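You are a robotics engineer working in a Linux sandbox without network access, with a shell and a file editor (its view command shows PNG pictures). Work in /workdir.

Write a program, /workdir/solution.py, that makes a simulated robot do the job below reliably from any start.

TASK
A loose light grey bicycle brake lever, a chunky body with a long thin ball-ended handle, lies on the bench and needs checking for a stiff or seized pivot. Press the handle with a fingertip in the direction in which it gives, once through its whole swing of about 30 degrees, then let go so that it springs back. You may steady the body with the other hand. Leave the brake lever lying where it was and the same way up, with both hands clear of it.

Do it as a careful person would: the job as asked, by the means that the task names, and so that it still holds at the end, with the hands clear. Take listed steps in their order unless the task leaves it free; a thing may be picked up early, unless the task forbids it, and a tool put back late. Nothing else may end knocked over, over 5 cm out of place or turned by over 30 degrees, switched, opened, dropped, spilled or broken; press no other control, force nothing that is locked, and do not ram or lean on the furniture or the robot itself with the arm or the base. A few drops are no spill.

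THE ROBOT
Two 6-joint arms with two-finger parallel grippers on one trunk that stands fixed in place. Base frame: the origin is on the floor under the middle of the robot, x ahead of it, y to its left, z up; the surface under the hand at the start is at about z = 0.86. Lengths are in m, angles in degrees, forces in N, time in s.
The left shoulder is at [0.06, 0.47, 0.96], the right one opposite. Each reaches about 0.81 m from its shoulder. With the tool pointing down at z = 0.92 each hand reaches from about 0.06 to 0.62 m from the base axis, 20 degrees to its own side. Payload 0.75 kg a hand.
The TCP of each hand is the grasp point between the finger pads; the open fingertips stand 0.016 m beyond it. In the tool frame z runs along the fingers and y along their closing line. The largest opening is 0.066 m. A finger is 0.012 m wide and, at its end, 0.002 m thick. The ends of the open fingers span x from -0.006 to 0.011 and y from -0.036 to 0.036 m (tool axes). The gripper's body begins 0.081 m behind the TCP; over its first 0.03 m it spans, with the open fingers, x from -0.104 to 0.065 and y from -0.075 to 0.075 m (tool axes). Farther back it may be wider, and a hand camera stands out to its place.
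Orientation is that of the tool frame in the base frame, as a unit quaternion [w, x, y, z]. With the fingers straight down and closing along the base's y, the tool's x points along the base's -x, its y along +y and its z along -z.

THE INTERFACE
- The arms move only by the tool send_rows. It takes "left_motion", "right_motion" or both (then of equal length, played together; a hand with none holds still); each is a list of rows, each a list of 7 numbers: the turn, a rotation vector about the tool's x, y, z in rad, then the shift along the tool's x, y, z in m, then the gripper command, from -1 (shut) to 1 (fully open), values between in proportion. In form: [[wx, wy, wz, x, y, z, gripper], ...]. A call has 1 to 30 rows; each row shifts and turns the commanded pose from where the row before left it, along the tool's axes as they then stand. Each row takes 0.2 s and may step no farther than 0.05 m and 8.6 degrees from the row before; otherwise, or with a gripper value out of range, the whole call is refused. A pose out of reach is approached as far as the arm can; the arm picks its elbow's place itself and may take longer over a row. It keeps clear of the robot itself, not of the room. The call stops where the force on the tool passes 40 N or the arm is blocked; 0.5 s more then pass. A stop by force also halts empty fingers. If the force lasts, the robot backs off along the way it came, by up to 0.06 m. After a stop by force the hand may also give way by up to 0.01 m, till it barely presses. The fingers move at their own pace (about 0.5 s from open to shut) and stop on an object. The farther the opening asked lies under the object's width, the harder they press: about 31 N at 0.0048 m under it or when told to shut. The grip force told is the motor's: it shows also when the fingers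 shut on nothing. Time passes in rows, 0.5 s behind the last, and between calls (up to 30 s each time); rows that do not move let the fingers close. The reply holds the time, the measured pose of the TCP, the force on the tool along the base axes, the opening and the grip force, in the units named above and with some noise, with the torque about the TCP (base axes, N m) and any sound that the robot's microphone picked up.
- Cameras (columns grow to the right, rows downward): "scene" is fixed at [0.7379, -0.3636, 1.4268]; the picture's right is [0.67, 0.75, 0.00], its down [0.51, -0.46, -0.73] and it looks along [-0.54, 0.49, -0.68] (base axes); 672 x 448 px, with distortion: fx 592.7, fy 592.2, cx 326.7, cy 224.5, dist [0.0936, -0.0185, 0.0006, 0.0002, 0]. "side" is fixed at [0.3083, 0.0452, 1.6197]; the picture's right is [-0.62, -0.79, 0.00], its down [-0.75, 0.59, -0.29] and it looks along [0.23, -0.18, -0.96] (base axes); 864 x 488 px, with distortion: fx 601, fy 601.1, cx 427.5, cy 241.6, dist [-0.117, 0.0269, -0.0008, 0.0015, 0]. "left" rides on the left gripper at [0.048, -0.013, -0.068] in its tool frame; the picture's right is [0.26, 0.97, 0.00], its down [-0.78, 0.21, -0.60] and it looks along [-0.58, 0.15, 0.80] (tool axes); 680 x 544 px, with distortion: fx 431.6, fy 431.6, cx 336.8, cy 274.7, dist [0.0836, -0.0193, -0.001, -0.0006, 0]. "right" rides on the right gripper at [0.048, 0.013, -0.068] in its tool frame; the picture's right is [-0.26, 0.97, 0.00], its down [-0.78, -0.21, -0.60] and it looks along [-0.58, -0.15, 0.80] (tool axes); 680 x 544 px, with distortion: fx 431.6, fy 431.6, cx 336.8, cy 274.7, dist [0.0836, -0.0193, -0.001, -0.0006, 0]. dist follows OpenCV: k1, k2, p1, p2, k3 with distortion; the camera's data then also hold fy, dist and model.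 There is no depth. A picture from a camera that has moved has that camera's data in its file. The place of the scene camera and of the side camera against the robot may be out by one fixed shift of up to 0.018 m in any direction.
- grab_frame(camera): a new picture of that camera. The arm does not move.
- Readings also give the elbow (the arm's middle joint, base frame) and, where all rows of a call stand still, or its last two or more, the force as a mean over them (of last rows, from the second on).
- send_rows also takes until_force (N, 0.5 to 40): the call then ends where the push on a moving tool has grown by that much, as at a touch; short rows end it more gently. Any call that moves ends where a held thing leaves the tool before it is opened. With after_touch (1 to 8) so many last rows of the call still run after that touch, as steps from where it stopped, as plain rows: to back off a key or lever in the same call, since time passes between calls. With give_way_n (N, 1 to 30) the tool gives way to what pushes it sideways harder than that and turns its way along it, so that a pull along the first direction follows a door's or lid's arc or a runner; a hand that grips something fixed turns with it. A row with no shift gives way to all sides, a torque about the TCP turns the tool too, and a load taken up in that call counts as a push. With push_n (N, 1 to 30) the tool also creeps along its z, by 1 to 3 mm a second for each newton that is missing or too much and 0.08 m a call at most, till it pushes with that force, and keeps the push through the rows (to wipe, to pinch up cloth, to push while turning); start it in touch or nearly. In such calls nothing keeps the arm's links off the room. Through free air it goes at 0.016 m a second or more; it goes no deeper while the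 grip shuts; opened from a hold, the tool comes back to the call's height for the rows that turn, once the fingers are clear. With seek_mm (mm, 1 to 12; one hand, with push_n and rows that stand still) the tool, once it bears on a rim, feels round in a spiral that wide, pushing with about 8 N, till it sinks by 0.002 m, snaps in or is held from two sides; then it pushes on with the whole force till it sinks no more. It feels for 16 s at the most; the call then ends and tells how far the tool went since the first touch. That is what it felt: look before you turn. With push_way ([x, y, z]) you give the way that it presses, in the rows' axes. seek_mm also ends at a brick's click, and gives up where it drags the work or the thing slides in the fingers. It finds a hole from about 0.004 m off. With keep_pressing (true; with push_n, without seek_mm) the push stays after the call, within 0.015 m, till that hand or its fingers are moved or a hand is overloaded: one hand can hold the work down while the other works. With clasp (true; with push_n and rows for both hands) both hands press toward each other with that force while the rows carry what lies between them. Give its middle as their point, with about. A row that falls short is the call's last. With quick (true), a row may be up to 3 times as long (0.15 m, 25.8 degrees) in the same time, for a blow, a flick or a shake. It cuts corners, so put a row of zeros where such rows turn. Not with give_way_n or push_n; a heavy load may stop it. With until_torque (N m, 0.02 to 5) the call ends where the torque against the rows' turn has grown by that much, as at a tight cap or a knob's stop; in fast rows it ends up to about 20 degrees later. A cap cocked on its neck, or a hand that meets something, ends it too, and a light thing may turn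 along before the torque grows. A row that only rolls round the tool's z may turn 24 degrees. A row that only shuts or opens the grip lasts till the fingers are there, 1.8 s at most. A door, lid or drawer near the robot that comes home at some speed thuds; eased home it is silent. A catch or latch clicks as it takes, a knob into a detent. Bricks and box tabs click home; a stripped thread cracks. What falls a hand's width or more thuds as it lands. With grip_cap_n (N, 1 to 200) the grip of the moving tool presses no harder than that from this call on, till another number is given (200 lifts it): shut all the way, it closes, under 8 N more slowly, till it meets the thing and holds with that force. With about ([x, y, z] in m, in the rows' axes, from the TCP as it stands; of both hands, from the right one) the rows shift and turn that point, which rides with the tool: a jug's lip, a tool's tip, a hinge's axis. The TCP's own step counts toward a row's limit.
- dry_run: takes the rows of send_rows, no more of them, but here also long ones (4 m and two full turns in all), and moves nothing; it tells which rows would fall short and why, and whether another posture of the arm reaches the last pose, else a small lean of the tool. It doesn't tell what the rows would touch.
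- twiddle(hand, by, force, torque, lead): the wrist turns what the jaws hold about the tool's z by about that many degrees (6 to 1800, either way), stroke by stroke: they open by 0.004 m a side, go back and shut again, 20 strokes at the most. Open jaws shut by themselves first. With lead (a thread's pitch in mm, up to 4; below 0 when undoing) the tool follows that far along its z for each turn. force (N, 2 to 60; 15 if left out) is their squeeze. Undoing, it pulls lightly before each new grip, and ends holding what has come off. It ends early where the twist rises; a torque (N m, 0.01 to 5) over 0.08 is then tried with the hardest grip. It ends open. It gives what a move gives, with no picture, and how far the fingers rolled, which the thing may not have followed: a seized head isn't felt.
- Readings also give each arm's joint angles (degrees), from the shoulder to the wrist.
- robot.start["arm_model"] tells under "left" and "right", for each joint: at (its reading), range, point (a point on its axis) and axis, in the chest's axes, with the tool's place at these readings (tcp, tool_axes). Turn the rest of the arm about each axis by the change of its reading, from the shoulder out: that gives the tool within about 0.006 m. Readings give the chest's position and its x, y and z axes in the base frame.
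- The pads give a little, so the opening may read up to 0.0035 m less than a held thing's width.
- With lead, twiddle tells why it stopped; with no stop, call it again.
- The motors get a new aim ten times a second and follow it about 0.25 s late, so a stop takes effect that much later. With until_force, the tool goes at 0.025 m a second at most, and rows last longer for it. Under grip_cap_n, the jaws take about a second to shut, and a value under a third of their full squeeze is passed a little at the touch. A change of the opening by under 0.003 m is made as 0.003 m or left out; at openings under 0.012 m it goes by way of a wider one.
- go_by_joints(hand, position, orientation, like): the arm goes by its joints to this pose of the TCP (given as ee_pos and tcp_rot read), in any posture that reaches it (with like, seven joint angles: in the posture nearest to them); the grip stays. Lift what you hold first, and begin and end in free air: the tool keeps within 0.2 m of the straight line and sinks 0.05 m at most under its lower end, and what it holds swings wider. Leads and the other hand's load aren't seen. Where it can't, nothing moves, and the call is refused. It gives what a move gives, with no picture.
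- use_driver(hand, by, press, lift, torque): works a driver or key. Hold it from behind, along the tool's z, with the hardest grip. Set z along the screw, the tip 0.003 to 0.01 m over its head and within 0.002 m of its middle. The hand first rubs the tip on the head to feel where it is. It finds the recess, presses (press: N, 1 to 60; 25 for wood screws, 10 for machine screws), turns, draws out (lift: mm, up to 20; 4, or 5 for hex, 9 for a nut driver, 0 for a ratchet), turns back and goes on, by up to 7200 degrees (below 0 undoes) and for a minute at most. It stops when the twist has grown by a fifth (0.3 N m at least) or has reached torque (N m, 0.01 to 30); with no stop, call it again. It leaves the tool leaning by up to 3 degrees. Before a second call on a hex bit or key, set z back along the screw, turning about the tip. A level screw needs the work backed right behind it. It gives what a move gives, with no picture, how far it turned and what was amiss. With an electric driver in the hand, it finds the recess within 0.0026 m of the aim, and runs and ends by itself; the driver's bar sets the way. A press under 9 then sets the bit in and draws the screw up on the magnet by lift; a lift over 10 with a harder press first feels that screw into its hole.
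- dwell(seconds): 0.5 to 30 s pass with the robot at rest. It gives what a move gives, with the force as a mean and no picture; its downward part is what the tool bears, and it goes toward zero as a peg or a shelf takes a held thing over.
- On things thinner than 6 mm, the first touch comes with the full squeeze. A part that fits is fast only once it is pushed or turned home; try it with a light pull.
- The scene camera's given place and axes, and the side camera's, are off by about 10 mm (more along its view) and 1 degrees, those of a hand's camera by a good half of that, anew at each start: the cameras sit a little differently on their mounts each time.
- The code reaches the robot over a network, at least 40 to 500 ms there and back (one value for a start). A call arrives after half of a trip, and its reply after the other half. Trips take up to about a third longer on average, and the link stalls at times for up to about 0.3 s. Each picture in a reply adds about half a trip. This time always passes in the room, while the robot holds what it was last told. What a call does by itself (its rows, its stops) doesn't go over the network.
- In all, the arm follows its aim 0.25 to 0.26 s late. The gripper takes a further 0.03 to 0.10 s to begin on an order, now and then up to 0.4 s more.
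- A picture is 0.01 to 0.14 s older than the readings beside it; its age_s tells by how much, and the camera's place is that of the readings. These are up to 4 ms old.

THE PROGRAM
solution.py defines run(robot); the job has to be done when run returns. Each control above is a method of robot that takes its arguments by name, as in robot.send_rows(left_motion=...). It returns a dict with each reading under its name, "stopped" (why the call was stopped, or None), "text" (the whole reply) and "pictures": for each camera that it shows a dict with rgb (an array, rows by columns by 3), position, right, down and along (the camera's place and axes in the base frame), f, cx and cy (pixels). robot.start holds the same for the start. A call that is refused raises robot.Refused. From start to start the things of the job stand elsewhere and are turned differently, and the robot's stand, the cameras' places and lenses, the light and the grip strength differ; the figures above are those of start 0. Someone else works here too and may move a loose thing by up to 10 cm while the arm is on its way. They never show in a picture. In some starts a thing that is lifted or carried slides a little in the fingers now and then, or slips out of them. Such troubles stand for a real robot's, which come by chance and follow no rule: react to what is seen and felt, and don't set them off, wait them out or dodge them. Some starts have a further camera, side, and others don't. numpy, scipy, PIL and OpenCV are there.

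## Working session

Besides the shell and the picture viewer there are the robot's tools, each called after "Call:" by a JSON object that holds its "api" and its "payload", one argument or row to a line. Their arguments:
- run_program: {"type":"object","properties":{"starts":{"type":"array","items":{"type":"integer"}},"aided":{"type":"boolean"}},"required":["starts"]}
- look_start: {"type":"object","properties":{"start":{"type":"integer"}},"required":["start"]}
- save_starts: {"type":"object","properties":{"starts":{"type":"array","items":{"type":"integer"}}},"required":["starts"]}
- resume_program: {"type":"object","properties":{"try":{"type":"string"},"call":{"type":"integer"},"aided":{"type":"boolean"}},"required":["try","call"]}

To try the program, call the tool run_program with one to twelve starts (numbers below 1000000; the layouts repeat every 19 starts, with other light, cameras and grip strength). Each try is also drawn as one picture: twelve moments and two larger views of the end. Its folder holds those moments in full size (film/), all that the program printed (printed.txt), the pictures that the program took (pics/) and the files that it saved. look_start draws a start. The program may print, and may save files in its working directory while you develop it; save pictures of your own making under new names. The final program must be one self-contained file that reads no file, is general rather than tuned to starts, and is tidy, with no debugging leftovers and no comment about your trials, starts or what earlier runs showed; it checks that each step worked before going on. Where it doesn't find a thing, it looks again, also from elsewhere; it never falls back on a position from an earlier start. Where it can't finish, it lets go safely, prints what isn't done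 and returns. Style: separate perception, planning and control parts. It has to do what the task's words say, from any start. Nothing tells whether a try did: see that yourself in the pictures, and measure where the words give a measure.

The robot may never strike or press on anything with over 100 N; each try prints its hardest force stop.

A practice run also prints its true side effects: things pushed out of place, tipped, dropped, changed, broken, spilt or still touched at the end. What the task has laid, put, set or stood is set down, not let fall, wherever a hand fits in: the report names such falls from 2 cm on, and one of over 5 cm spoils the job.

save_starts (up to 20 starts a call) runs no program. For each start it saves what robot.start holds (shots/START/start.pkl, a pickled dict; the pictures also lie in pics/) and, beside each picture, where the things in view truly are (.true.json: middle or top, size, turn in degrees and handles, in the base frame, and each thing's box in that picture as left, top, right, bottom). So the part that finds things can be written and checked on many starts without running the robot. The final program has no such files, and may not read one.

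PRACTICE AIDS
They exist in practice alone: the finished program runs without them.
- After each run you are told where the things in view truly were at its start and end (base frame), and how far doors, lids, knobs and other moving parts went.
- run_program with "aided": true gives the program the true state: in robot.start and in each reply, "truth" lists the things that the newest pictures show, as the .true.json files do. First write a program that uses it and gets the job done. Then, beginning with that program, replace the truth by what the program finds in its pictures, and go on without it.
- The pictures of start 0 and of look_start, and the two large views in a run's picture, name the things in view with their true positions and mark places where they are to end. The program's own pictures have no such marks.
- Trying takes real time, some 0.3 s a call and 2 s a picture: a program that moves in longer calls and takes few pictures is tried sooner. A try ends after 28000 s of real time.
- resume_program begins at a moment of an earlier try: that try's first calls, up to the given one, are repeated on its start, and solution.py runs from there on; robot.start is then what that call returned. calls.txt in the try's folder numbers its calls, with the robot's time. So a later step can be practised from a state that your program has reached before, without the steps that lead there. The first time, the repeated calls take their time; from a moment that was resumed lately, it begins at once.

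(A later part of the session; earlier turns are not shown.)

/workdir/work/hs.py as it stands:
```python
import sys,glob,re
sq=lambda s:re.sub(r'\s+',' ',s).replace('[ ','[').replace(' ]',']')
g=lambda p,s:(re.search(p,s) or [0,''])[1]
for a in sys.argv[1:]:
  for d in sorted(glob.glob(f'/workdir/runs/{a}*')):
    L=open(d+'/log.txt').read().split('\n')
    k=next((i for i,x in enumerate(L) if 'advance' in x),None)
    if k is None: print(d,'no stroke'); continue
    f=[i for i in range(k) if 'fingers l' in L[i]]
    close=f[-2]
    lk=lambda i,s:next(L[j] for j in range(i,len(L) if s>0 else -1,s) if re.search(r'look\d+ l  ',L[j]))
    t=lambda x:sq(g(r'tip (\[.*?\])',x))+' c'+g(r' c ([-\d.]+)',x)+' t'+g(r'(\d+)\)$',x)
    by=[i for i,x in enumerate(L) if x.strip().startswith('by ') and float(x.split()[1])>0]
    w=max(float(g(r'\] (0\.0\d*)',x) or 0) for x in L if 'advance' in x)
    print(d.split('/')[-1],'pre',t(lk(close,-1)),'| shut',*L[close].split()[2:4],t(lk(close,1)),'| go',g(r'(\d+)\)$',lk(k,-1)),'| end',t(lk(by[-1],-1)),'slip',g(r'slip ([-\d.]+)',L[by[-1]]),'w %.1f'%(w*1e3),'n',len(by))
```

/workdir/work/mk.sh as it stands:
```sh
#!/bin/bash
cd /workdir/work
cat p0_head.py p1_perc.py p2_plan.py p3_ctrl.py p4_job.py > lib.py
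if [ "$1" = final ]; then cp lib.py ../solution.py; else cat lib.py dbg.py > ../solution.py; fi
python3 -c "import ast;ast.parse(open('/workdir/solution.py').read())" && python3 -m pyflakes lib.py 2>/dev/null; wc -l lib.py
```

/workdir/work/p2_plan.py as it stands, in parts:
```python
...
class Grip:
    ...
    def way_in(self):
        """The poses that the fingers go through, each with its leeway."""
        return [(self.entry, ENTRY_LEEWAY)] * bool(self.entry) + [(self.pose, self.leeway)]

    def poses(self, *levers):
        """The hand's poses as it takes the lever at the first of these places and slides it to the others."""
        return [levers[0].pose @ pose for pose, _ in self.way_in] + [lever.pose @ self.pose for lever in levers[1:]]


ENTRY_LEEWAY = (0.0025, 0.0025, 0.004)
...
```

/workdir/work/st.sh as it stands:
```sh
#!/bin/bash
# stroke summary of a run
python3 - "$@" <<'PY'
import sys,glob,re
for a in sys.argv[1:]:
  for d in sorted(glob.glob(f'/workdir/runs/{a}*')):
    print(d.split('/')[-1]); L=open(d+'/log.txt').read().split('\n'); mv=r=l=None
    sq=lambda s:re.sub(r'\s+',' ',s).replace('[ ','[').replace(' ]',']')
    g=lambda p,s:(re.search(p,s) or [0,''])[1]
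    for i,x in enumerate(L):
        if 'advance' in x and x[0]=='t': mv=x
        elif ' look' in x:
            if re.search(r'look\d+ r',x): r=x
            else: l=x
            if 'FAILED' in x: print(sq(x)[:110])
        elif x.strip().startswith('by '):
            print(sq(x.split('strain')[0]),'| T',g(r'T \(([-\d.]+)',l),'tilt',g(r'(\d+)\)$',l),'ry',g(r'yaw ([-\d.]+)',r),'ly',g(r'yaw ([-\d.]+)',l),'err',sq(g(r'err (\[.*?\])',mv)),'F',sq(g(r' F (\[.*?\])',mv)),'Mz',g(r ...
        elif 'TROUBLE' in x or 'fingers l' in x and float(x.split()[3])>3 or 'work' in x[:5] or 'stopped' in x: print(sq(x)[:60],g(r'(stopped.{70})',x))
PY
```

```bash
cd /workdir/work; ./st.sh 029_start1542 028_start1542 029_start2882; python3 hs.py 024 025 028
```

```text
029_start1542
work [-40. 10. 0.] -36.0 
 fingers l 54.7 21.6  
 fingers l 56.4 20.9  
 fingers l 56.6 8.6  
 by 16.4 gap 2.2 swing 5.0 slip -0.0 spot [3.4 11.7 -6.5]  | T 3.2 tilt 2 ry -43.9 ly -37.0 err [2.7 -1.5 -1.7] F [23. 12. -3.] Mz -0.52 w 0.0574  
 by 11.2 gap 1.6 swing 11.3 slip 0.5 spot [3.2 12.7 -3.6]  | T 8.8 tilt 2 ry -51.7 ly -38.5 err [3.4 -2.1 1.8] F [22. 10. -3.] Mz -0.69 w 0.0581  
 by 10.6 gap 0.9 swing 15.2 slip 1.9 spot [3.9 14. -3.3]  | T 14.3 tilt 2 ry -59.0 ly -40.8 err [2.8 -2.3 1.8] F [22. 11. -3.] Mz -0.88 w 0.0586  
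 by 9.9 gap 0.6 swing 16.8 slip 3.5 spot [3.8 14.6 -3.1]  | T 17.4 tilt 3 ry -64.8 ly -43.4 err [3.4 -1.8 2.5] F [22. 10. -4.] Mz -1.12 w 0.0598  
 by 9.6 gap 0.4 swing 17.6 slip 9.2 spot [6.8 14.9 -2.9]  | T 17.1 tilt 2 ry -70.7 ly -49.2 err [1.1 -1. 3.] F [22. 10. -4.] Mz -1.09 w 0.0658  
 by 9.4 gap 0.2 swing 22.1 slip 11.3 spot [7.2 15.5 -2.7]  | T 21.7 tilt 1 ry -77.6 ly -51.6 err [2.7 -2.7 1.9] F [22. 8. -2.] Mz -1.15 w 0.066  
 by 9.2 gap 0.1 swing 26.9 slip 12.1 spot [7.8 16. -2.8]  | T 26.6 tilt 2 ry -83.8 ly -53.1 err [3.8 -3.2 1.2] F [22. 7. 0.] Mz -1.24 w 0.0662  
 by 6.3 gap -0.4 swing 30.1 slip 12.7 spot [7.6 17.2 -3.6]  | T 30.0 tilt 2 ry -88.6 ly -54.3 err [1.3 -0.7 0.7] F [22. 7. 0.] Mz -1.4 w 0.0662 thud 
 by 3.0 gap -0.5 swing 30.3 slip 13.0 spot [7.7 17.4 -4.7]  | T 30.0 tilt 2 ry -89.8 ly -55.2 err [2.4 -1.4 0.3] F [19. 0. -1.] Mz -1.6 w 0.0662  
 fingers l 54.5 21.8  
028_start1542
work [-40. 0. 0.] -36.0 
 fingers l 55.0 26.8  
 look10 l FAILED x1 [444. 29.5 864.] yaw -29.5 sw 0.0 skew [-4.9 -6.] q 0.38 0.07 n159 mq 0.99 tip [11.7 31.8 
 look11 l FAILED x9 [444. 30.8 864.3] yaw -29.8 sw 0.0 skew [-3.8 -5.] q 0.37 0.11 n160 mq 0.99 tip [11.7 30.9
TROUBLE the left hand's camera lost sight of the lever 
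 fingers l 56.2 16.6  
 fingers l 56.4 9.0  
 by 16.2 gap 2.4 swing 4.7 slip -2.2 spot [3.9 10.9 -4.6]  | T 1.5 tilt 2 ry -45.7 ly -39.2 err [5.5 -2. 1.] F [22. 11. -3.] Mz -0.43 w 0.0566  
 by 11.4 gap 1.4 swing 9.2 slip -0.1 spot [5.6 12.8 -3.]  | T 7.1 tilt 2 ry -53.8 ly -42.3 err [2.5 -3.1 2.3] F [21. 10. -3.] Mz -0.6 w 0.0574  
 by 10.4 gap 0.9 swing 13.4 slip 1.6 spot [6. 13.9 -3.2]  | T 12.3 tilt 2 ry -61.2 ly -44.6 err [2.8 -1.3 2.3] F [21. 9. -3.] Mz -0.86 w 0.0583  
 by 9.9 gap 0.6 swing 18.0 slip 2.2 spot [7.2 14.6 -3.5]  | T 17.4 tilt 1 ry -67.5 ly -45.8 err [4.3 -2.8 1.8] F [22. 9. -4.] Mz -1.01 w 0.0586  
 by 9.6 gap 0.3 swing 20.4 slip 3.7 spot [7.1 15.4 -3.9]  | T 20.8 tilt 1 ry -73.3 ly -48.1 err [3.5 -1.8 1.2] F [23. 8. -3.] Mz -1.14 w 0.0598  
 by 9.3 gap 0.0 swing 25.8 slip 4.5 spot [7.4 16. -3.9]  | T 26.1 tilt 1 ry -80.2 ly -49.6 err [2.8 -2.7 1.4] F [23. 7. -4.] Mz -1.42 w 0.0602  
 by 8.4 gap -0.2 swing 29.5 slip 4.8 spot [7.4 16.6 -3.8]  | T 30.0 tilt 1 ry -85.5 ly -51.2 err [4.1 -3.4 1.2] F [20. 2. -4.] Mz -1.74 w 0.0602 thud 
 by 3.0 gap -0.3 swing 29.7 slip 5.2 spot [7.8 16.9 -4.]  | T 30.0 tilt 1 ry -86.3 ly -52.0 err [2.5 -2.1 0.7] F [25. 5. -1.] Mz -1.74 w 0.0607  
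 fingers l 55.0 21.6  
029_start2882
work [-30. 20. 0.] -36.0 
 fingers l 53.8 19.4  
 fingers l 56.6 25.8  
 fingers l 57.0 10.6  
 by 15.1 gap 2.0 swing 5.8 slip -1.7 spot [6.4 11.7 -7.5]  | T 3.4 tilt 7 ry -39.6 ly -38.1 err [1.8 -0.8 -4.2] F [24. 13. -4.] Mz -0.53 w 0.0566  
 by 11.0 gap 1.4 swing 11.3 slip -0.7 spot [7.1 12.6 -4.6]  | T 9.1 tilt 5 ry -47.5 ly -40.2 err [2. -1.7 0.2] F [19. 11. -7.] Mz -0.77 w 0.0573  
 by 10.4 gap 0.8 swing 16.0 slip 1.0 spot [7.1 14. -2.6]  | T 14.5 tilt 5 ry -55.0 ly -42.7 err [2. -1.4 2.2] F [23. 12. -6.] Mz -0.91 w 0.0582  
 by 9.8 gap 0.7 swing 20.4 slip 1.3 spot [7.6 14.1 -1.9]  | T 19.6 tilt 4 ry -62.0 ly -44.3 err [2.4 -2.4 0.5] F [23. 12. -5.] Mz -1.12 w 0.0586  
 by 9.7 gap 0.5 swing 24.3 slip 1.9 spot [7.7 14.8 -1.5]  | T 25.2 tilt 3 ry -68.5 ly -45.6 err [4.5 -2.4 1.5] F [24. 10. -7.] Mz -1.31 w 0.0586  
 by 9.5 gap 0.2 swing 28.1 slip 3.7 spot [7.8 15.6 -1.]  | T 28.3 tilt 4 ry -74.8 ly -48.1 err [3. -1.9 1.8] F [25. 10. -5.] Mz -1.43 w 0.0602 thud 
 by 4.0 gap 0.3 swing 29.9 slip 3.7 spot [7.9 15.6 -0.9]  | T 30.0 tilt 4 ry -77.1 ly -48.5 err [3.2 -1.6 1.] F [24. 8. -6.] Mz -1.55 w 0.0602  
 by 3.3 gap 0.1 swing 30.6 slip 3.3 spot [8.1 15.9 -1.2]  | T 30.0 tilt 4 ry -78.1 ly -48.9 err [3.9 -2.1 -0.1] F [27. 8. -5.] Mz -1.77 w 0.0602  
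 by 3.1 gap 0.0 swing 30.4 slip 4.7 spot [8. 16.3 -0.8]  | T 30.0 tilt 5 ry -80.2 ly -51.0 err [-0.8 -1. -0.4] F [25. 7. -7.] Mz -1.89 w 0.0611  
 fingers l 55.7 33.4  
024_start12 pre [10. 29.3 12.2] c-35.3 t0 | shut 56.3 24.8 [9.2 28.6 10.] c-35.6 t0 | go 0 | end [11.4 30.9 8.7] c-31.3 t2 slip 3.6 w 59.7 n 7
024_start22 pre [9. 31. 10.9] c-34.4 t0 | shut 56.2 29.5 [9.8 29.3 10.3] c-37.4 t0 | go 0 | end [11.3 31.3 9.3] c-30.8 t3 slip 4.3 w 60.3 n 8
024_start24 pre [9.2 29. 11.2] c-34.7 t0 | shut 56.2 33.3 [9.3 29. 11.] c-36.0 t0 | go 0 | end [10. 29.6 11.2] c-34.7 t1 slip 0.5 w 57.4 n 7
024_start27 pre [9.3 30. 14.3] c-32.4 t0 | shut 58.1 32.7 [7.2 29.2 14.1] c-35.8 t0 | go 0 | end [9.3 30.9 12.7] c-29.0 t1 slip 5.9 w 62.3 n 7
024_start28 pre [11.1 28.8 10.2] c-35.3 t0 | shut 56.2 24.9 [9.3 28.6 9.1] c-37.4 t0 | go 4 | end [10.4 29.9 8.] c-31.1 t1 slip 3.3 w 59.6 n 8
024_start33 pre [10. 27.2 14.] c-34.9 t0 | shut 56.7 22.6 [8.2 28.3 14.] c-36.2 t1 | go 1 | end [10.5 31.2 13.] c-30.2 t2 slip 4.8 w 60.9 n 8
024_start34 pre [9.7 28.5 11.6] c-34.5 t0 | shut 56.2 26.6 [9.4 28.6 11.4] c-36.2 t0 | go 1 | end [11.7 31.6 10.1] c-29.3 t3 slip 5.5 w 61.6 n 8
024_start35 pre [10.8 28.5 12.9] c-35.3 t0 | shut 56.2 32.0 [8.4 28.2 12.3] c-37.8 t1 | go 1 | end [8.5 28.2 11.3] c-34.2 t1 slip 0.3 w 58.1 n 8
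025_start34 pre [10. 28. 9.4] c-35.7 t0 | shut 56.5 26.1 [9.2 28.9 9.1] c-35.6 t0 | go 2 | end [10.2 30.7 8.5] c-31.5 t2 slip 3.4 w 59.8 n 7
025_start42 pre [10.1 30.4 10.8] c-34.9 t0 | shut 56.0 32.0 [9.4 28.8 11.1] c-37.1 t1 | go 1 | end [9.4 28.1 10.9] c-32.9 t4 slip 1.1 w 57.9 n 7
025_start43 pre [8.1 30.5 10.] c-34.6 t0 | shut 56.6 22.5 [9.2 29. 9.8] c-36.4 t0 | go 1 | end [11.6 32.1 9.3] c-29.2 t2 slip 5.7 w 61.4 n 7
025_start45 pre [8.5 29.6 10.1] c-35.6 t0 | shut 56.8 21.4 [8.8 28.7 10.2] c-36.5 t0 | go 1 | end [11. 30.9 8.3] c-30.7 t1 slip 4.0 w 60.2 n 8
025_start47 pre [7.7 30.7 10.6] c-34.4 t0 | shut 56.0 32.2 [9.8 28.9 10.] c-36.8 t1 | go 2 | end [10.5 29.2 9.4] c-32.8 t2 slip 1.5 w 58.2 n 8
025_start49 pre [8.2 30.9 13.1] c-35.1 t0 | shut 56.3 23.6 [9.2 28.8 12.6] c-38.4 t0 | go 0 | end [12.1 31.4 10.9] c-29.6 t1 slip 5.4 w 60.5 n 9
025_start50 pre [6.4 30.1 9.4] c-34.4 t0 | shut 56.1 14.6 [9.7 28.9 9.4] c-35.9 t0 | go 0 | end [12.6 31.3 9.1] c-31.2 t0 slip 3.8 w 60.1 n 8
025_start54 pre [8.9 31.8 10.5] c-32.6 t0 | shut 56.4 32.4 [8.7 29. 10.4] c-37.6 t2 | go 2 | end [8.2 28.8 10.] c-33.6 t0 slip 1.0 w 57.8 n 8
028_start1140 pre [7.4 30. 10.7] c-35.1 t0 | shut 56.1 32.2 [9.4 28.4 10.8] c-36.7 t1 | go 1 | end [9.9 29.2 10.6] c-33.6 t0 slip 1.3 w 58.0 n 7
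028_start1542 pre [8.7 31.3 12.7] c-34.9 t0 | shut 56.2 16.6 [9. 28.8 12.5] c-38.7 t2 | go 3 | end [11.7 31.4 10.9] c-29.7 t1 slip 5.2 w 60.7 n 8
028_start2882 pre [8.7 29.4 9.3] c-35.3 t0 | shut 56.3 26.3 [10.1 29.1 9.3] c-35.8 t0 | go 0 | end [13. 33.4 7.9] c-30.0 t4 slip 5.5 w 60.5 n 8
```

```bash
cd /workdir/work; python3 - <<'E'
s=open('p2_plan.py').read()
s=s.replace('''        return [(self.entry, ENTRY_LEEWAY)] * bool(self.entry) + [(self.pose, self.leeway)]
''','''        stages = [(self.entry, ENTRY_LEEWAY), (self.pose, self.leeway)]
        return stages if self.entry else stages[1:]
''')
s=s.replace('''    def poses(self, *levers):
        """The hand's poses as it takes the lever at the first of these places and slides it to the others."""
        return [levers[0].pose @ pose for pose, _ in self.way_in] + [lever.pose @ self.pose for lever in levers[1:]]
''','''    def poses(self, first, *later):
        """The hand's poses as it takes the lever at a first place and slides it to later ones."""
        return [first.pose @ pose for pose, _ in self.way_in] + [lever.pose @ self.pose for lever in later]
''')
open('p2_plan.py','w').write(s)
E
./mk.sh final; cp ../solution.py bak/final2.py; diff bak/final1.py ../solution.py; grep -n -i -E "open\(|pickle|truth|debug|start [0-9]" ../solution.py; OMP_NUM_THREADS=1 python3 tmc.py 0 190 | cut -c1-150
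```

```text
1144 lib.py
591c591,594
<     """A hold of the left hand on the body, in the lever's frame."""
---
>     """A hold of the left hand on the body, in the lever's frame.
> 
>     Where there is little room, the fingers come down at an entry beside it and slide in from there.
>     """
595a599,609
>     entry: Pose = None
> 
>     @property
>     def way_in(self):
>         """The poses that the fingers go through, each with its leeway."""
>         stages = [(self.entry, ENTRY_LEEWAY), (self.pose, self.leeway)]
>         return stages if self.entry else stages[1:]
> 
>     def poses(self, first, *later):
>         """The hand's poses as it takes the lever at a first place and slides it to later ones."""
>         return [first.pose @ pose for pose, _ in self.way_in] + [lever.pose @ self.pose for lever in later]
597a612
> ENTRY_LEEWAY = (0.0025, 0.0025, 0.004)
601c616,617
<                       FULL_OPENING, 0.057, (0.0015, 0.002, 0.003))
---
>                       FULL_OPENING, 0.057, (0.0015, 0.002, 0.003),
>                       entry=tool_pose((0.0177, 0.0340, 0.0118), -38, 15, way(40)))
604c620,621
<          Grip(tool_pose((-0.0114, 0.0174, 0.010), 12, 32, way(12)), FULL_OPENING, 0.055, (0.002, 0.003, 0.005)),
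---
>          Grip(tool_pose((-0.0114, 0.0174, 0.010), 12, 32, way(12)), FULL_OPENING, 0.055, (0.002, 0.003, 0.005),
>               entry=tool_pose((-0.0214, 0.0154, 0.010), 12, 32, way(12))),
653c670
<         return [grip for grip in grips if arm.reaches([each.pose @ grip.pose for each in levers], stretch)]
---
>         return [grip for grip in grips if arm.reaches(grip.poses(*levers), stretch)]
682c699
<     poses = STEADYING_GRIP.pose, finger_at(CLEAR_OF_HANDLE), finger_at(STROKE)
---
>     stroke = finger_at(CLEAR_OF_HANDLE), finger_at(STROKE)
685,686c702,703
<         hold, first, last = (work.pose @ pose for pose in poses)
<         if (right.stretch(last) < PUSHING_STRETCH and left.reaches([hold], EASY_STRETCH)
---
>         first, last = (work.pose @ pose for pose in stroke)
>         if (right.stretch(last) < PUSHING_STRETCH and left.reaches(STEADYING_GRIP.poses(work), EASY_STRETCH)
1016c1033
<         left = self.left
---
>         left, (entry, leeway) = self.left, grip.way_in[0]
1019c1036
<         left.move(standoff(left.arm, left.eye.reading_for(grip.pose)), step=0.015)
---
>         left.move(standoff(left.arm, left.eye.reading_for(entry)), step=0.015)
1022c1039
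<         left.line_up(grip.pose, grip.leeway)
---
>         left.line_up(entry, leeway)
1025c1042,1043
<         left.steer(grip.pose, grip.leeway)
---
>         for pose, leeway in grip.way_in:
>             left.steer(pose, leeway)
(0.48, 0) 20 / 20 x -70 max st 554 >570: 0 [(('2', '2'), 19), (('2', '12'), 1)]
(0.38, 0.05) 10 / 10 x -20 max st 523 >570: 0 [(('0', '0'), 10)]
(0.48, 0.05) 60 / 60 x -60 max st 554 >570: 0 [(('1', '1'), 54), (('0', '0'), 3), (('20', '2'), 1), (('2', '2'), 1), (('20', '12'), 1)]
(0.38, 0) 10 / 10 x -20 max st 554 >570: 0 [(('0', '0'), 10)]
(0.53, 0.15) 20 / 20 x -80 max st 559 >570: 0 [(('0', '0'), 20)]
(0.38, 0.1) 10 / 10 x -20 max st 493 >570: 0 [(('0', '0'), 10)]
(0.53, 0.1) 20 / 20 x -89 max st 568 >570: 0 [(('1', '1'), 11), (('10', '01'), 5), (('20', '02'), 1), (('1', '01'), 1), (('10', '0'), 1), (('10', '1')
(0.43, 0.05) 20 / 20 x -29 max st 554 >570: 0 [(('0', '0'), 19), (('0', '1'), 1)]
(0.48, 0.15) 10 / 10 x -39 max st 555 >570: 0 [(('0', '0'), 10)]
(0.53, 0) 10 / 10 x -99 max st 567 >570: 0 [(('20', '02'), 7), (('20', '12'), 2), (('2', '2'), 1)]
```

Call:
{"api": "run_program", "payload": {
  "starts": [5000,5020,5040,5060,5080,5100,5120,5140,5160,5180]
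}}

```text
start 5000: the program ran to its end; ended at 148 s after 104 calls; force stops 0; side effects: none; picture: runs/030_start5000/film.png
truly, at the start (base frame, m): brake lever arm middle [0.549, -0.009, 0.903], turned to -0.0 degrees (shut 0.0, open 30.0); brake lever middle [0.48, 0.05, 0.882], turned -90.0 degrees; spanner middle [0.63, 0.22, 0.864], turned -96.0 degrees; sanding block middle [0.64, -0.23, 0.875], turned -170.0 degrees; right bench drawer middle [0.524, -0.25, 0.723], slid to 0.0 (shut 0.0, open 0.34); scooter wheel middle [0.71, 0.0, 0.885], turned 180.0 degrees; hex key middle [0.71, 0.26, 0.862], turned -110.0 degrees; nut middle [0.69, 0.32, 0.864], turned -140.0 degrees; hub nut middle [0.77, 0.145, 0.944], turned 180.0 degrees
truly, at the end (base frame, m): brake lever arm middle [0.548, -0.01, 0.903], turned to -0.0 degrees (shut 0.0, open 30.0); brake lever middle [0.479, 0.048, 0.882], turned -90.0 degrees; short mudguard middle [0.44, -0.55, 0.886], turned -92.0 degrees; sanding block middle [0.64, -0.23, 0.875], turned -170.0 degrees; spanner middle [0.63, 0.22, 0.864], turned -96.0 degrees; right bench drawer middle [0.524, -0.25, 0.723], slid to 0.0 (shut 0.0, open 0.34); cross screwdriver middle [0.61, 0.46, 0.875], turned -85.0 degrees; hex key middle [0.71, 0.26, 0.862], turned -110.0 degrees; nut middle [0.69, 0.32, 0.864], turned -140.0 degrees; nut middle [0.69, 0.355, 0.864], turned -160.0 degrees; nut middle [0.69, 0.39, 0.864], turned 180.0 degrees
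truly, parts that move: brake lever arm turns from 0 (shut) to 30 (open) degrees: -0 at the start, -0 to 30 on the way, -0 at the end; right bench drawer slides from 0 (shut) to 340 (open) mm: 0 at the start, 0 to 0 on the way, 0 at the end
The handle gave 30 degrees.
The handle sprang back.
The lever lies where it was.

start 5020: the program ran to its end; ended at 135 s after 90 calls; force stops 0; side effects: none; picture: runs/030_start5020/film.png
truly, at the start (base frame, m): brake lever arm middle [0.449, -0.058, 0.903], turned to -0.0 degrees (shut 0.0, open 30.0); brake lever middle [0.38, 0.0, 0.882], turned -90.0 degrees; sanding block middle [0.54, -0.28, 0.875], turned -170.0 degrees; scooter wheel middle [0.61, -0.05, 0.885], turned 180.0 degrees; spanner middle [0.53, 0.17, 0.864], turned -96.0 degrees; sponge middle [0.68, -0.29, 0.876]; hex key middle [0.61, 0.21, 0.862], turned -110.0 degrees; nut middle [0.59, 0.27, 0.864], turned -140.0 degrees; hub nut middle [0.67, 0.095, 0.944], turned 180.0 degrees; wheel hub middle [0.67, 0.095, 0.909], turned 180.0 degrees; nut middle [0.59, 0.305, 0.864], turned -160.0 degrees; gauge needle middle [0.795, -0.171, 0.93], turned to -0.0 degrees (shut 0.0, open 240.0); short mudguard middle [0.34, -0.6, 0.886], turned -92.0 degrees; cross screwdriver middle [0.51, 0.41, 0.875], turned -85.0 degrees; nut middle [0.59, 0.34, 0.864], turned 180.0 degrees
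truly, at the end (base frame, m): brake lever arm middle [0.448, -0.06, 0.903], turned to -0.0 degrees (shut 0.0, open 30.0); sanding block middle [0.54, -0.28, 0.875], turned -170.0 degrees; spanner middle [0.53, 0.17, 0.864], turned -96.0 degrees; brake lever middle [0.379, -0.002, 0.882], turned -90.0 degrees; cross screwdriver middle [0.51, 0.41, 0.875], turned -85.0 degrees; right bench drawer middle [0.424, -0.3, 0.723], slid to 0.0 (shut 0.0, open 0.34); nut middle [0.59, 0.27, 0.864], turned -140.0 degrees; nut middle [0.59, 0.305, 0.864], turned -160.0 degrees; hex key middle [0.61, 0.21, 0.862], turned -110.0 degrees; tyre lever middle [0.346, -0.221, 0.707], turned -174.0 degrees; nut middle [0.59, 0.34, 0.864], turned 180.0 degrees; short mudguard middle [0.34, -0.6, 0.886], turned -92.0 degrees; sponge middle [0.68, -0.29, 0.876]; tyre lever middle [0.346, -0.12, 0.707], turned 180.0 degrees; scooter wheel middle [0.61, -0.05, 0.885], turned 180.0 degrees; hub nut middle [0.67, 0.095, 0.944], turned 180.0 degrees
truly, parts that move: brake lever arm turns from 0 (shut) to 30 (open) degrees: -0 at the start, -0 to 30 on the way, -0 at the end; gauge needle turns from 0 (shut) to 240 (open) degrees: -0 at the start, -0 to -0 on the way, -0 at the end; right bench drawer slides from 0 (shut) to 340 (open) mm: 0 at the start, 0 to 0 on the way, 0 at the end
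The handle gave 30 degrees.
The handle sprang back.
The lever lies where it was.

start 5040: the program ran to its end; ended at 123 s after 89 calls; force stops 0; side effects: none; picture: runs/030_start5040/film.png
truly, at the start (base frame, m): brake lever arm middle [0.599, 0.091, 0.903], turned to -0.0 degrees (shut 0.0, open 30.0); brake lever middle [0.53, 0.15, 0.882], turned -90.0 degrees; spanner middle [0.68, 0.32, 0.864], turned -96.0 degrees; sanding block middle [0.69, -0.13, 0.875], turned -170.0 degrees; right bench drawer middle [0.574, -0.15, 0.723], slid to 0.0 (shut 0.0, open 0.34); short mudguard middle [0.49, -0.45, 0.886], turned -92.0 degrees; hex key middle [0.76, 0.36, 0.862], turned -110.0 degrees
truly, at the end (base frame, m): brake lever arm middle [0.599, 0.093, 0.903], turned to -0.0 degrees (shut 0.0, open 30.0); brake lever middle [0.528, 0.149, 0.882], turned -88.0 degrees; short mudguard middle [0.49, -0.45, 0.886], turned -92.0 degrees; spanner middle [0.68, 0.32, 0.864], turned -96.0 degrees; sanding block middle [0.69, -0.13, 0.875], turned -170.0 degrees; right bench drawer middle [0.574, -0.15, 0.723], slid to 0.0 (shut 0.0, open 0.34); tyre lever middle [0.496, -0.071, 0.707], turned -174.0 degrees; tyre lever middle [0.496, 0.03, 0.707], turned 180.0 degrees
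truly, parts that move: brake lever arm turns from 0 (shut) to 30 (open) degrees: -0 at the start, -0 to 30 on the way, -0 at the end; right bench drawer slides from 0 (shut) to 340 (open) mm: 0 at the start, 0 to 0 on the way, 0 at the end; gauge needle turns from 0 (shut) to 240 (open) degrees: -0 at the start, -0 to -0 on the way, -0 at the end
The handle gave 30 degrees.
The handle sprang back.
The lever lies where it was.

start 5060: the program ran to its end; ended at 129 s after 99 calls; force stops 0; side effects: none; picture: runs/030_start5060/film.png
truly, at the start (base frame, m): brake lever arm middle [0.549, -0.008, 0.903], turned to -0.0 degrees (shut 0.0, open 30.0); brake lever middle [0.48, 0.05, 0.882], turned -90.0 degrees; spanner middle [0.63, 0.22, 0.864], turned -96.0 degrees; sanding block middle [0.64, -0.23, 0.875], turned -170.0 degrees; hex key middle [0.71, 0.26, 0.862], turned -110.0 degrees; right bench drawer middle [0.524, -0.25, 0.723], slid to 0.0 (shut 0.0, open 0.34); nut middle [0.69, 0.32, 0.864], turned -140.0 degrees; nut middle [0.69, 0.355, 0.864], turned -160.0 degrees; cross screwdriver middle [0.61, 0.46, 0.875], turned -85.0 degrees; scooter wheel middle [0.71, 0.0, 0.885], turned -180.0 degrees; hub nut middle [0.77, 0.145, 0.944], turned 180.0 degrees; nut middle [0.69, 0.39, 0.864], turned -180.0 degrees; wheel hub middle [0.77, 0.145, 0.909], turned 180.0 degrees
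truly, at the end (base frame, m): brake lever arm middle [0.549, -0.009, 0.903], turned to -0.0 degrees (shut 0.0, open 30.0); brake lever middle [0.48, 0.048, 0.882], turned -89.0 degrees; short mudguard middle [0.44, -0.55, 0.886], turned -92.0 degrees; sanding block middle [0.64, -0.23, 0.875], turned -170.0 degrees; right bench drawer middle [0.524, -0.25, 0.723], slid to 0.0 (shut 0.0, open 0.34); spanner middle [0.63, 0.22, 0.864], turned -96.0 degrees; cross screwdriver middle [0.61, 0.46, 0.875], turned -85.0 degrees; hex key middle [0.71, 0.26, 0.862], turned -110.0 degrees; nut middle [0.69, 0.32, 0.864], turned -140.0 degrees; nut middle [0.69, 0.355, 0.864], turned -160.0 degrees; nut middle [0.69, 0.39, 0.864], turned -180.0 degrees
truly, parts that move: brake lever arm turns from 0 (shut) to 30 (open) degrees: -0 at the start, -0 to 30 on the way, -0 at the end; right bench drawer slides from 0 (shut) to 340 (open) mm: 0 at the start, 0 to 0 on the way, 0 at the end
The handle gave 29 degrees.
The handle sprang back.
The lever lies where it was.

start 5080: the program ran to its end; ended at 150 s after 87 calls; force stops 0; side effects: none; picture: runs/030_start5080/film.png
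truly, at the start (base frame, m): brake lever arm middle [0.449, 0.042, 0.903], turned to -0.0 degrees (shut 0.0, open 30.0); brake lever middle [0.38, 0.1, 0.882], turned -90.0 degrees; spanner middle [0.53, 0.27, 0.864], turned -96.0 degrees; sanding block middle [0.54, -0.18, 0.875], turned -170.0 degrees; hex key middle [0.61, 0.31, 0.862], turned -110.0 degrees; hub nut middle [0.67, 0.195, 0.944], turned 180.0 degrees; scooter wheel middle [0.61, 0.05, 0.885], turned -180.0 degrees; right bench drawer middle [0.424, -0.2, 0.723], slid to 0.0 (shut 0.0, open 0.34); nut middle [0.59, 0.37, 0.864], turned -140.0 degrees; wheel hub middle [0.67, 0.195, 0.909], turned 180.0 degrees; nut middle [0.59, 0.405, 0.864], turned -160.0 degrees; cross screwdriver middle [0.51, 0.51, 0.875], turned -85.0 degrees; sponge middle [0.68, -0.19, 0.876]; grease tin middle [0.67, 0.41, 0.874], turned -180.0 degrees; short mudguard middle [0.34, -0.5, 0.886], turned -92.0 degrees; parts scale tare button middle [0.764, 0.355, 0.879], slid to -0.0 (shut 0.0, open 0.002)
truly, at the end (base frame, m): brake lever arm middle [0.449, 0.04, 0.903], turned to -0.0 degrees (shut 0.0, open 30.0); brake lever middle [0.381, 0.099, 0.882], turned -91.0 degrees; short mudguard middle [0.34, -0.5, 0.886], turned -92.0 degrees; spanner middle [0.53, 0.27, 0.864], turned -96.0 degrees; sanding block middle [0.54, -0.18, 0.875], turned -170.0 degrees; hex key middle [0.61, 0.31, 0.862], turned -110.0 degrees; right bench drawer middle [0.424, -0.2, 0.723], slid to 0.0 (shut 0.0, open 0.34); hub nut middle [0.67, 0.195, 0.944], turned 180.0 degrees; tyre lever middle [0.346, -0.12, 0.707], turned -174.0 degrees; cross screwdriver middle [0.51, 0.51, 0.875], turned -85.0 degrees; scooter wheel middle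 [0.61, 0.05, 0.885], turned -180.0 degrees; wheel hub middle [0.67, 0.195, 0.909], turned 180.0 degrees; sponge middle [0.68, -0.19, 0.876]
truly, parts that move: brake lever arm turns from 0 (shut) to 30 (open) degrees: -0 at the start, -0 to 30 on the way, -0 at the end; right bench drawer slides from 0 (shut) to 340 (open) mm: 0 at the start, 0 to 0 on the way, 0 at the end; parts scale tare button slides from 0 (shut) to 2 (open) mm: -0 at the start, -0 to -0 on the way, -0 at the end; pump handle slides from 0 (shut) to 160 (open) mm: 155 at the start, 155 to 155 on the way, 155 at the end
The handle gave 30 degrees.
The handle sprang back.
The lever lies where it was.

start 5100: the program ran to its end; ended at 137 s after 106 calls; force stops 0; side effects: none; picture: runs/030_start5100/film.png
truly, at the start (base frame, m): brake lever arm middle [0.599, 0.041, 0.903], turned to -0.0 degrees (shut 0.0, open 30.0); brake lever middle [0.53, 0.1, 0.882], turned -90.0 degrees; sanding block middle [0.69, -0.18, 0.875], turned -170.0 degrees; spanner middle [0.68, 0.27, 0.864], turned -96.0 degrees; right bench drawer middle [0.574, -0.2, 0.723], slid to 0.0 (shut 0.0, open 0.34)
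truly, at the end (base frame, m): brake lever arm middle [0.598, 0.038, 0.903], turned to -0.0 degrees (shut 0.0, open 30.0); brake lever middle [0.53, 0.098, 0.882], turned -91.0 degrees; short mudguard middle [0.49, -0.5, 0.886], turned -92.0 degrees; sanding block middle [0.69, -0.18, 0.875], turned -170.0 degrees; right bench drawer middle [0.574, -0.2, 0.723], slid to 0.0 (shut 0.0, open 0.34); spanner middle [0.68, 0.27, 0.864], turned -96.0 degrees
truly, parts that move: brake lever arm turns from 0 (shut) to 30 (open) degrees: -0 at the start, -0 to 30 on the way, -0 at the end; right bench drawer slides from 0 (shut) to 340 (open) mm: 0 at the start, 0 to 0 on the way, 0 at the end
The handle gave 30 degrees.
The handle sprang back.
The lever lies where it was.

start 5120: the program ran to its end; ended at 164 s after 114 calls; force stops 0; side effects: none; picture: runs/030_start5120/film.png
truly, at the start (base frame, m): brake lever arm middle [0.599, 0.091, 0.903], turned to -0.0 degrees (shut 0.0, open 30.0); brake lever middle [0.53, 0.15, 0.882], turned -90.0 degrees; right bench drawer middle [0.574, -0.15, 0.723], slid to 0.0 (shut 0.0, open 0.34); sanding block middle [0.69, -0.13, 0.875], turned -170.0 degrees; short mudguard middle [0.49, -0.45, 0.886], turned -92.0 degrees
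truly, at the end (base frame, m): brake lever arm middle [0.601, 0.093, 0.903], turned to -0.0 degrees (shut 0.0, open 30.0); short mudguard middle [0.49, -0.45, 0.886], turned -92.0 degrees; brake lever middle [0.532, 0.151, 0.882], turned -90.0 degrees; sanding block middle [0.69, -0.13, 0.875], turned -170.0 degrees; right bench drawer middle [0.574, -0.15, 0.723], slid to 0.0 (shut 0.0, open 0.34); spanner middle [0.68, 0.32, 0.864], turned -96.0 degrees; tyre lever middle [0.496, -0.071, 0.707], turned -174.0 degrees
truly, parts that move: brake lever arm turns from 0 (shut) to 30 (open) degrees: -0 at the start, -0 to 30 on the way, -0 at the end; right bench drawer slides from 0 (shut) to 340 (open) mm: 0 at the start, 0 to 0 on the way, 0 at the end
The handle gave 30 degrees.
The handle sprang back.
The lever lies where it was.

start 5140: the program ran to its end; ended at 155 s after 104 calls; force stops 0; side effects: none; picture: runs/030_start5140/film.png
truly, at the start (base frame, m): brake lever arm middle [0.549, -0.009, 0.903], turned to -0.0 degrees (shut 0.0, open 30.0); brake lever middle [0.48, 0.05, 0.882], turned -90.0 degrees; sanding block middle [0.64, -0.23, 0.875], turned -170.0 degrees; right bench drawer middle [0.524, -0.25, 0.723], slid to 0.0 (shut 0.0, open 0.34); spanner middle [0.63, 0.22, 0.864], turned -96.0 degrees; short mudguard middle [0.44, -0.55, 0.886], turned -92.0 degrees
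truly, at the end (base frame, m): brake lever arm middle [0.549, -0.008, 0.903], turned to -0.0 degrees (shut 0.0, open 30.0); brake lever middle [0.479, 0.05, 0.882], turned -89.0 degrees; short mudguard middle [0.44, -0.55, 0.886], turned -92.0 degrees; sanding block middle [0.64, -0.23, 0.875], turned -170.0 degrees; spanner middle [0.63, 0.22, 0.864], turned -96.0 degrees; right bench drawer middle [0.524, -0.25, 0.723], slid to 0.0 (shut 0.0, open 0.34); cross screwdriver middle [0.61, 0.46, 0.875], turned -85.0 degrees; nut middle [0.69, 0.32, 0.864], turned -140.0 degrees; hex key middle [0.71, 0.26, 0.862], turned -110.0 degrees; nut middle [0.69, 0.355, 0.864], turned -160.0 degrees; nut middle [0.69, 0.39, 0.864], turned 180.0 degrees
truly, parts that move: brake lever arm turns from 0 (shut) to 30 (open) degrees: -0 at the start, -0 to 30 on the way, -0 at the end; right bench drawer slides from 0 (shut) to 340 (open) mm: 0 at the start, 0 to 0 on the way, 0 at the end
The handle gave 30 degrees.
The handle sprang back.
The lever lies where it was.

start 5160: the program ran to its end; ended at 125 s after 98 calls; force stops 0; side effects: none; picture: runs/030_start5160/film.png
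truly, at the start (base frame, m): brake lever arm middle [0.549, -0.058, 0.903], turned to -0.0 degrees (shut 0.0, open 30.0); brake lever middle [0.48, 0.0, 0.882], turned -90.0 degrees; spanner middle [0.63, 0.17, 0.864], turned -96.0 degrees; hex key middle [0.71, 0.21, 0.862], turned -110.0 degrees; sanding block middle [0.64, -0.28, 0.875], turned -170.0 degrees; nut middle [0.69, 0.27, 0.864], turned -140.0 degrees; nut middle [0.69, 0.305, 0.864], turned -160.0 degrees; scooter wheel middle [0.71, -0.05, 0.885], turned -180.0 degrees; cross screwdriver middle [0.61, 0.41, 0.875], turned -85.0 degrees; right bench drawer middle [0.524, -0.3, 0.723], slid to 0.0 (shut 0.0, open 0.34); hub nut middle [0.77, 0.095, 0.944], turned 180.0 degrees; nut middle [0.69, 0.34, 0.864], turned -180.0 degrees; wheel hub middle [0.77, 0.095, 0.909], turned 180.0 degrees
truly, at the end (base frame, m): brake lever arm middle [0.548, -0.059, 0.903], turned to -0.0 degrees (shut 0.0, open 30.0); brake lever middle [0.479, 0.0, 0.882], turned -90.0 degrees; sanding block middle [0.64, -0.28, 0.875], turned -170.0 degrees; spanner middle [0.63, 0.17, 0.864], turned -96.0 degrees; right bench drawer middle [0.524, -0.3, 0.723], slid to 0.0 (shut 0.0, open 0.34); short mudguard middle [0.44, -0.6, 0.886], turned -92.0 degrees; cross screwdriver middle [0.61, 0.41, 0.875], turned -85.0 degrees; nut middle [0.69, 0.27, 0.864], turned -140.0 degrees; nut middle [0.69, 0.305, 0.864], turned -160.0 degrees; hex key middle [0.71, 0.21, 0.862], turned -110.0 degrees; nut middle [0.69, 0.34, 0.864], turned -180.0 degrees
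truly, parts that move: brake lever arm turns from 0 (shut) to 30 (open) degrees: -0 at the start, -0 to 30 on the way, -0 at the end; right bench drawer slides from 0 (shut) to 340 (open) mm: 0 at the start, 0 to 0 on the way, 0 at the end; gauge needle turns from 0 (shut) to 240 (open) degrees: -0 at the start, -0 to -0 on the way, -0 at the end
The handle gave 29 degrees.
The handle sprang back.
The lever lies where it was.

start 5180: the program ran to its end; ended at 138 s after 110 calls; force stops 0; side effects: none; picture: runs/030_start5180/film.png
truly, at the start (base frame, m): brake lever arm middle [0.599, 0.042, 0.903], turned to -0.0 degrees (shut 0.0, open 30.0); brake lever middle [0.53, 0.1, 0.882], turned -90.0 degrees; right bench drawer middle [0.574, -0.2, 0.723], slid to 0.0 (shut 0.0, open 0.34); sanding block middle [0.69, -0.18, 0.875], turned -170.0 degrees; short mudguard middle [0.49, -0.5, 0.886], turned -92.0 degrees; spanner middle [0.68, 0.27, 0.864], turned -96.0 degrees
truly, at the end (base frame, m): brake lever arm middle [0.597, 0.039, 0.903], turned to -0.0 degrees (shut 0.0, open 30.0); brake lever middle [0.528, 0.098, 0.882], turned -91.0 degrees; short mudguard middle [0.49, -0.5, 0.886], turned -92.0 degrees; sanding block middle [0.69, -0.18, 0.875], turned -170.0 degrees; right bench drawer middle [0.574, -0.2, 0.723], slid to 0.0 (shut 0.0, open 0.34); spanner middle [0.68, 0.27, 0.864], turned -96.0 degrees
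truly, parts that move: brake lever arm turns from 0 (shut) to 30 (open) degrees: -0 at the start, -0 to 30 on the way, -0 at the end; right bench drawer slides from 0 (shut) to 340 (open) mm: 0 at the start, 0 to 0 on the way, 0 at the end
The handle gave 30 degrees.
The handle sprang back.
The lever lies where it was.
```

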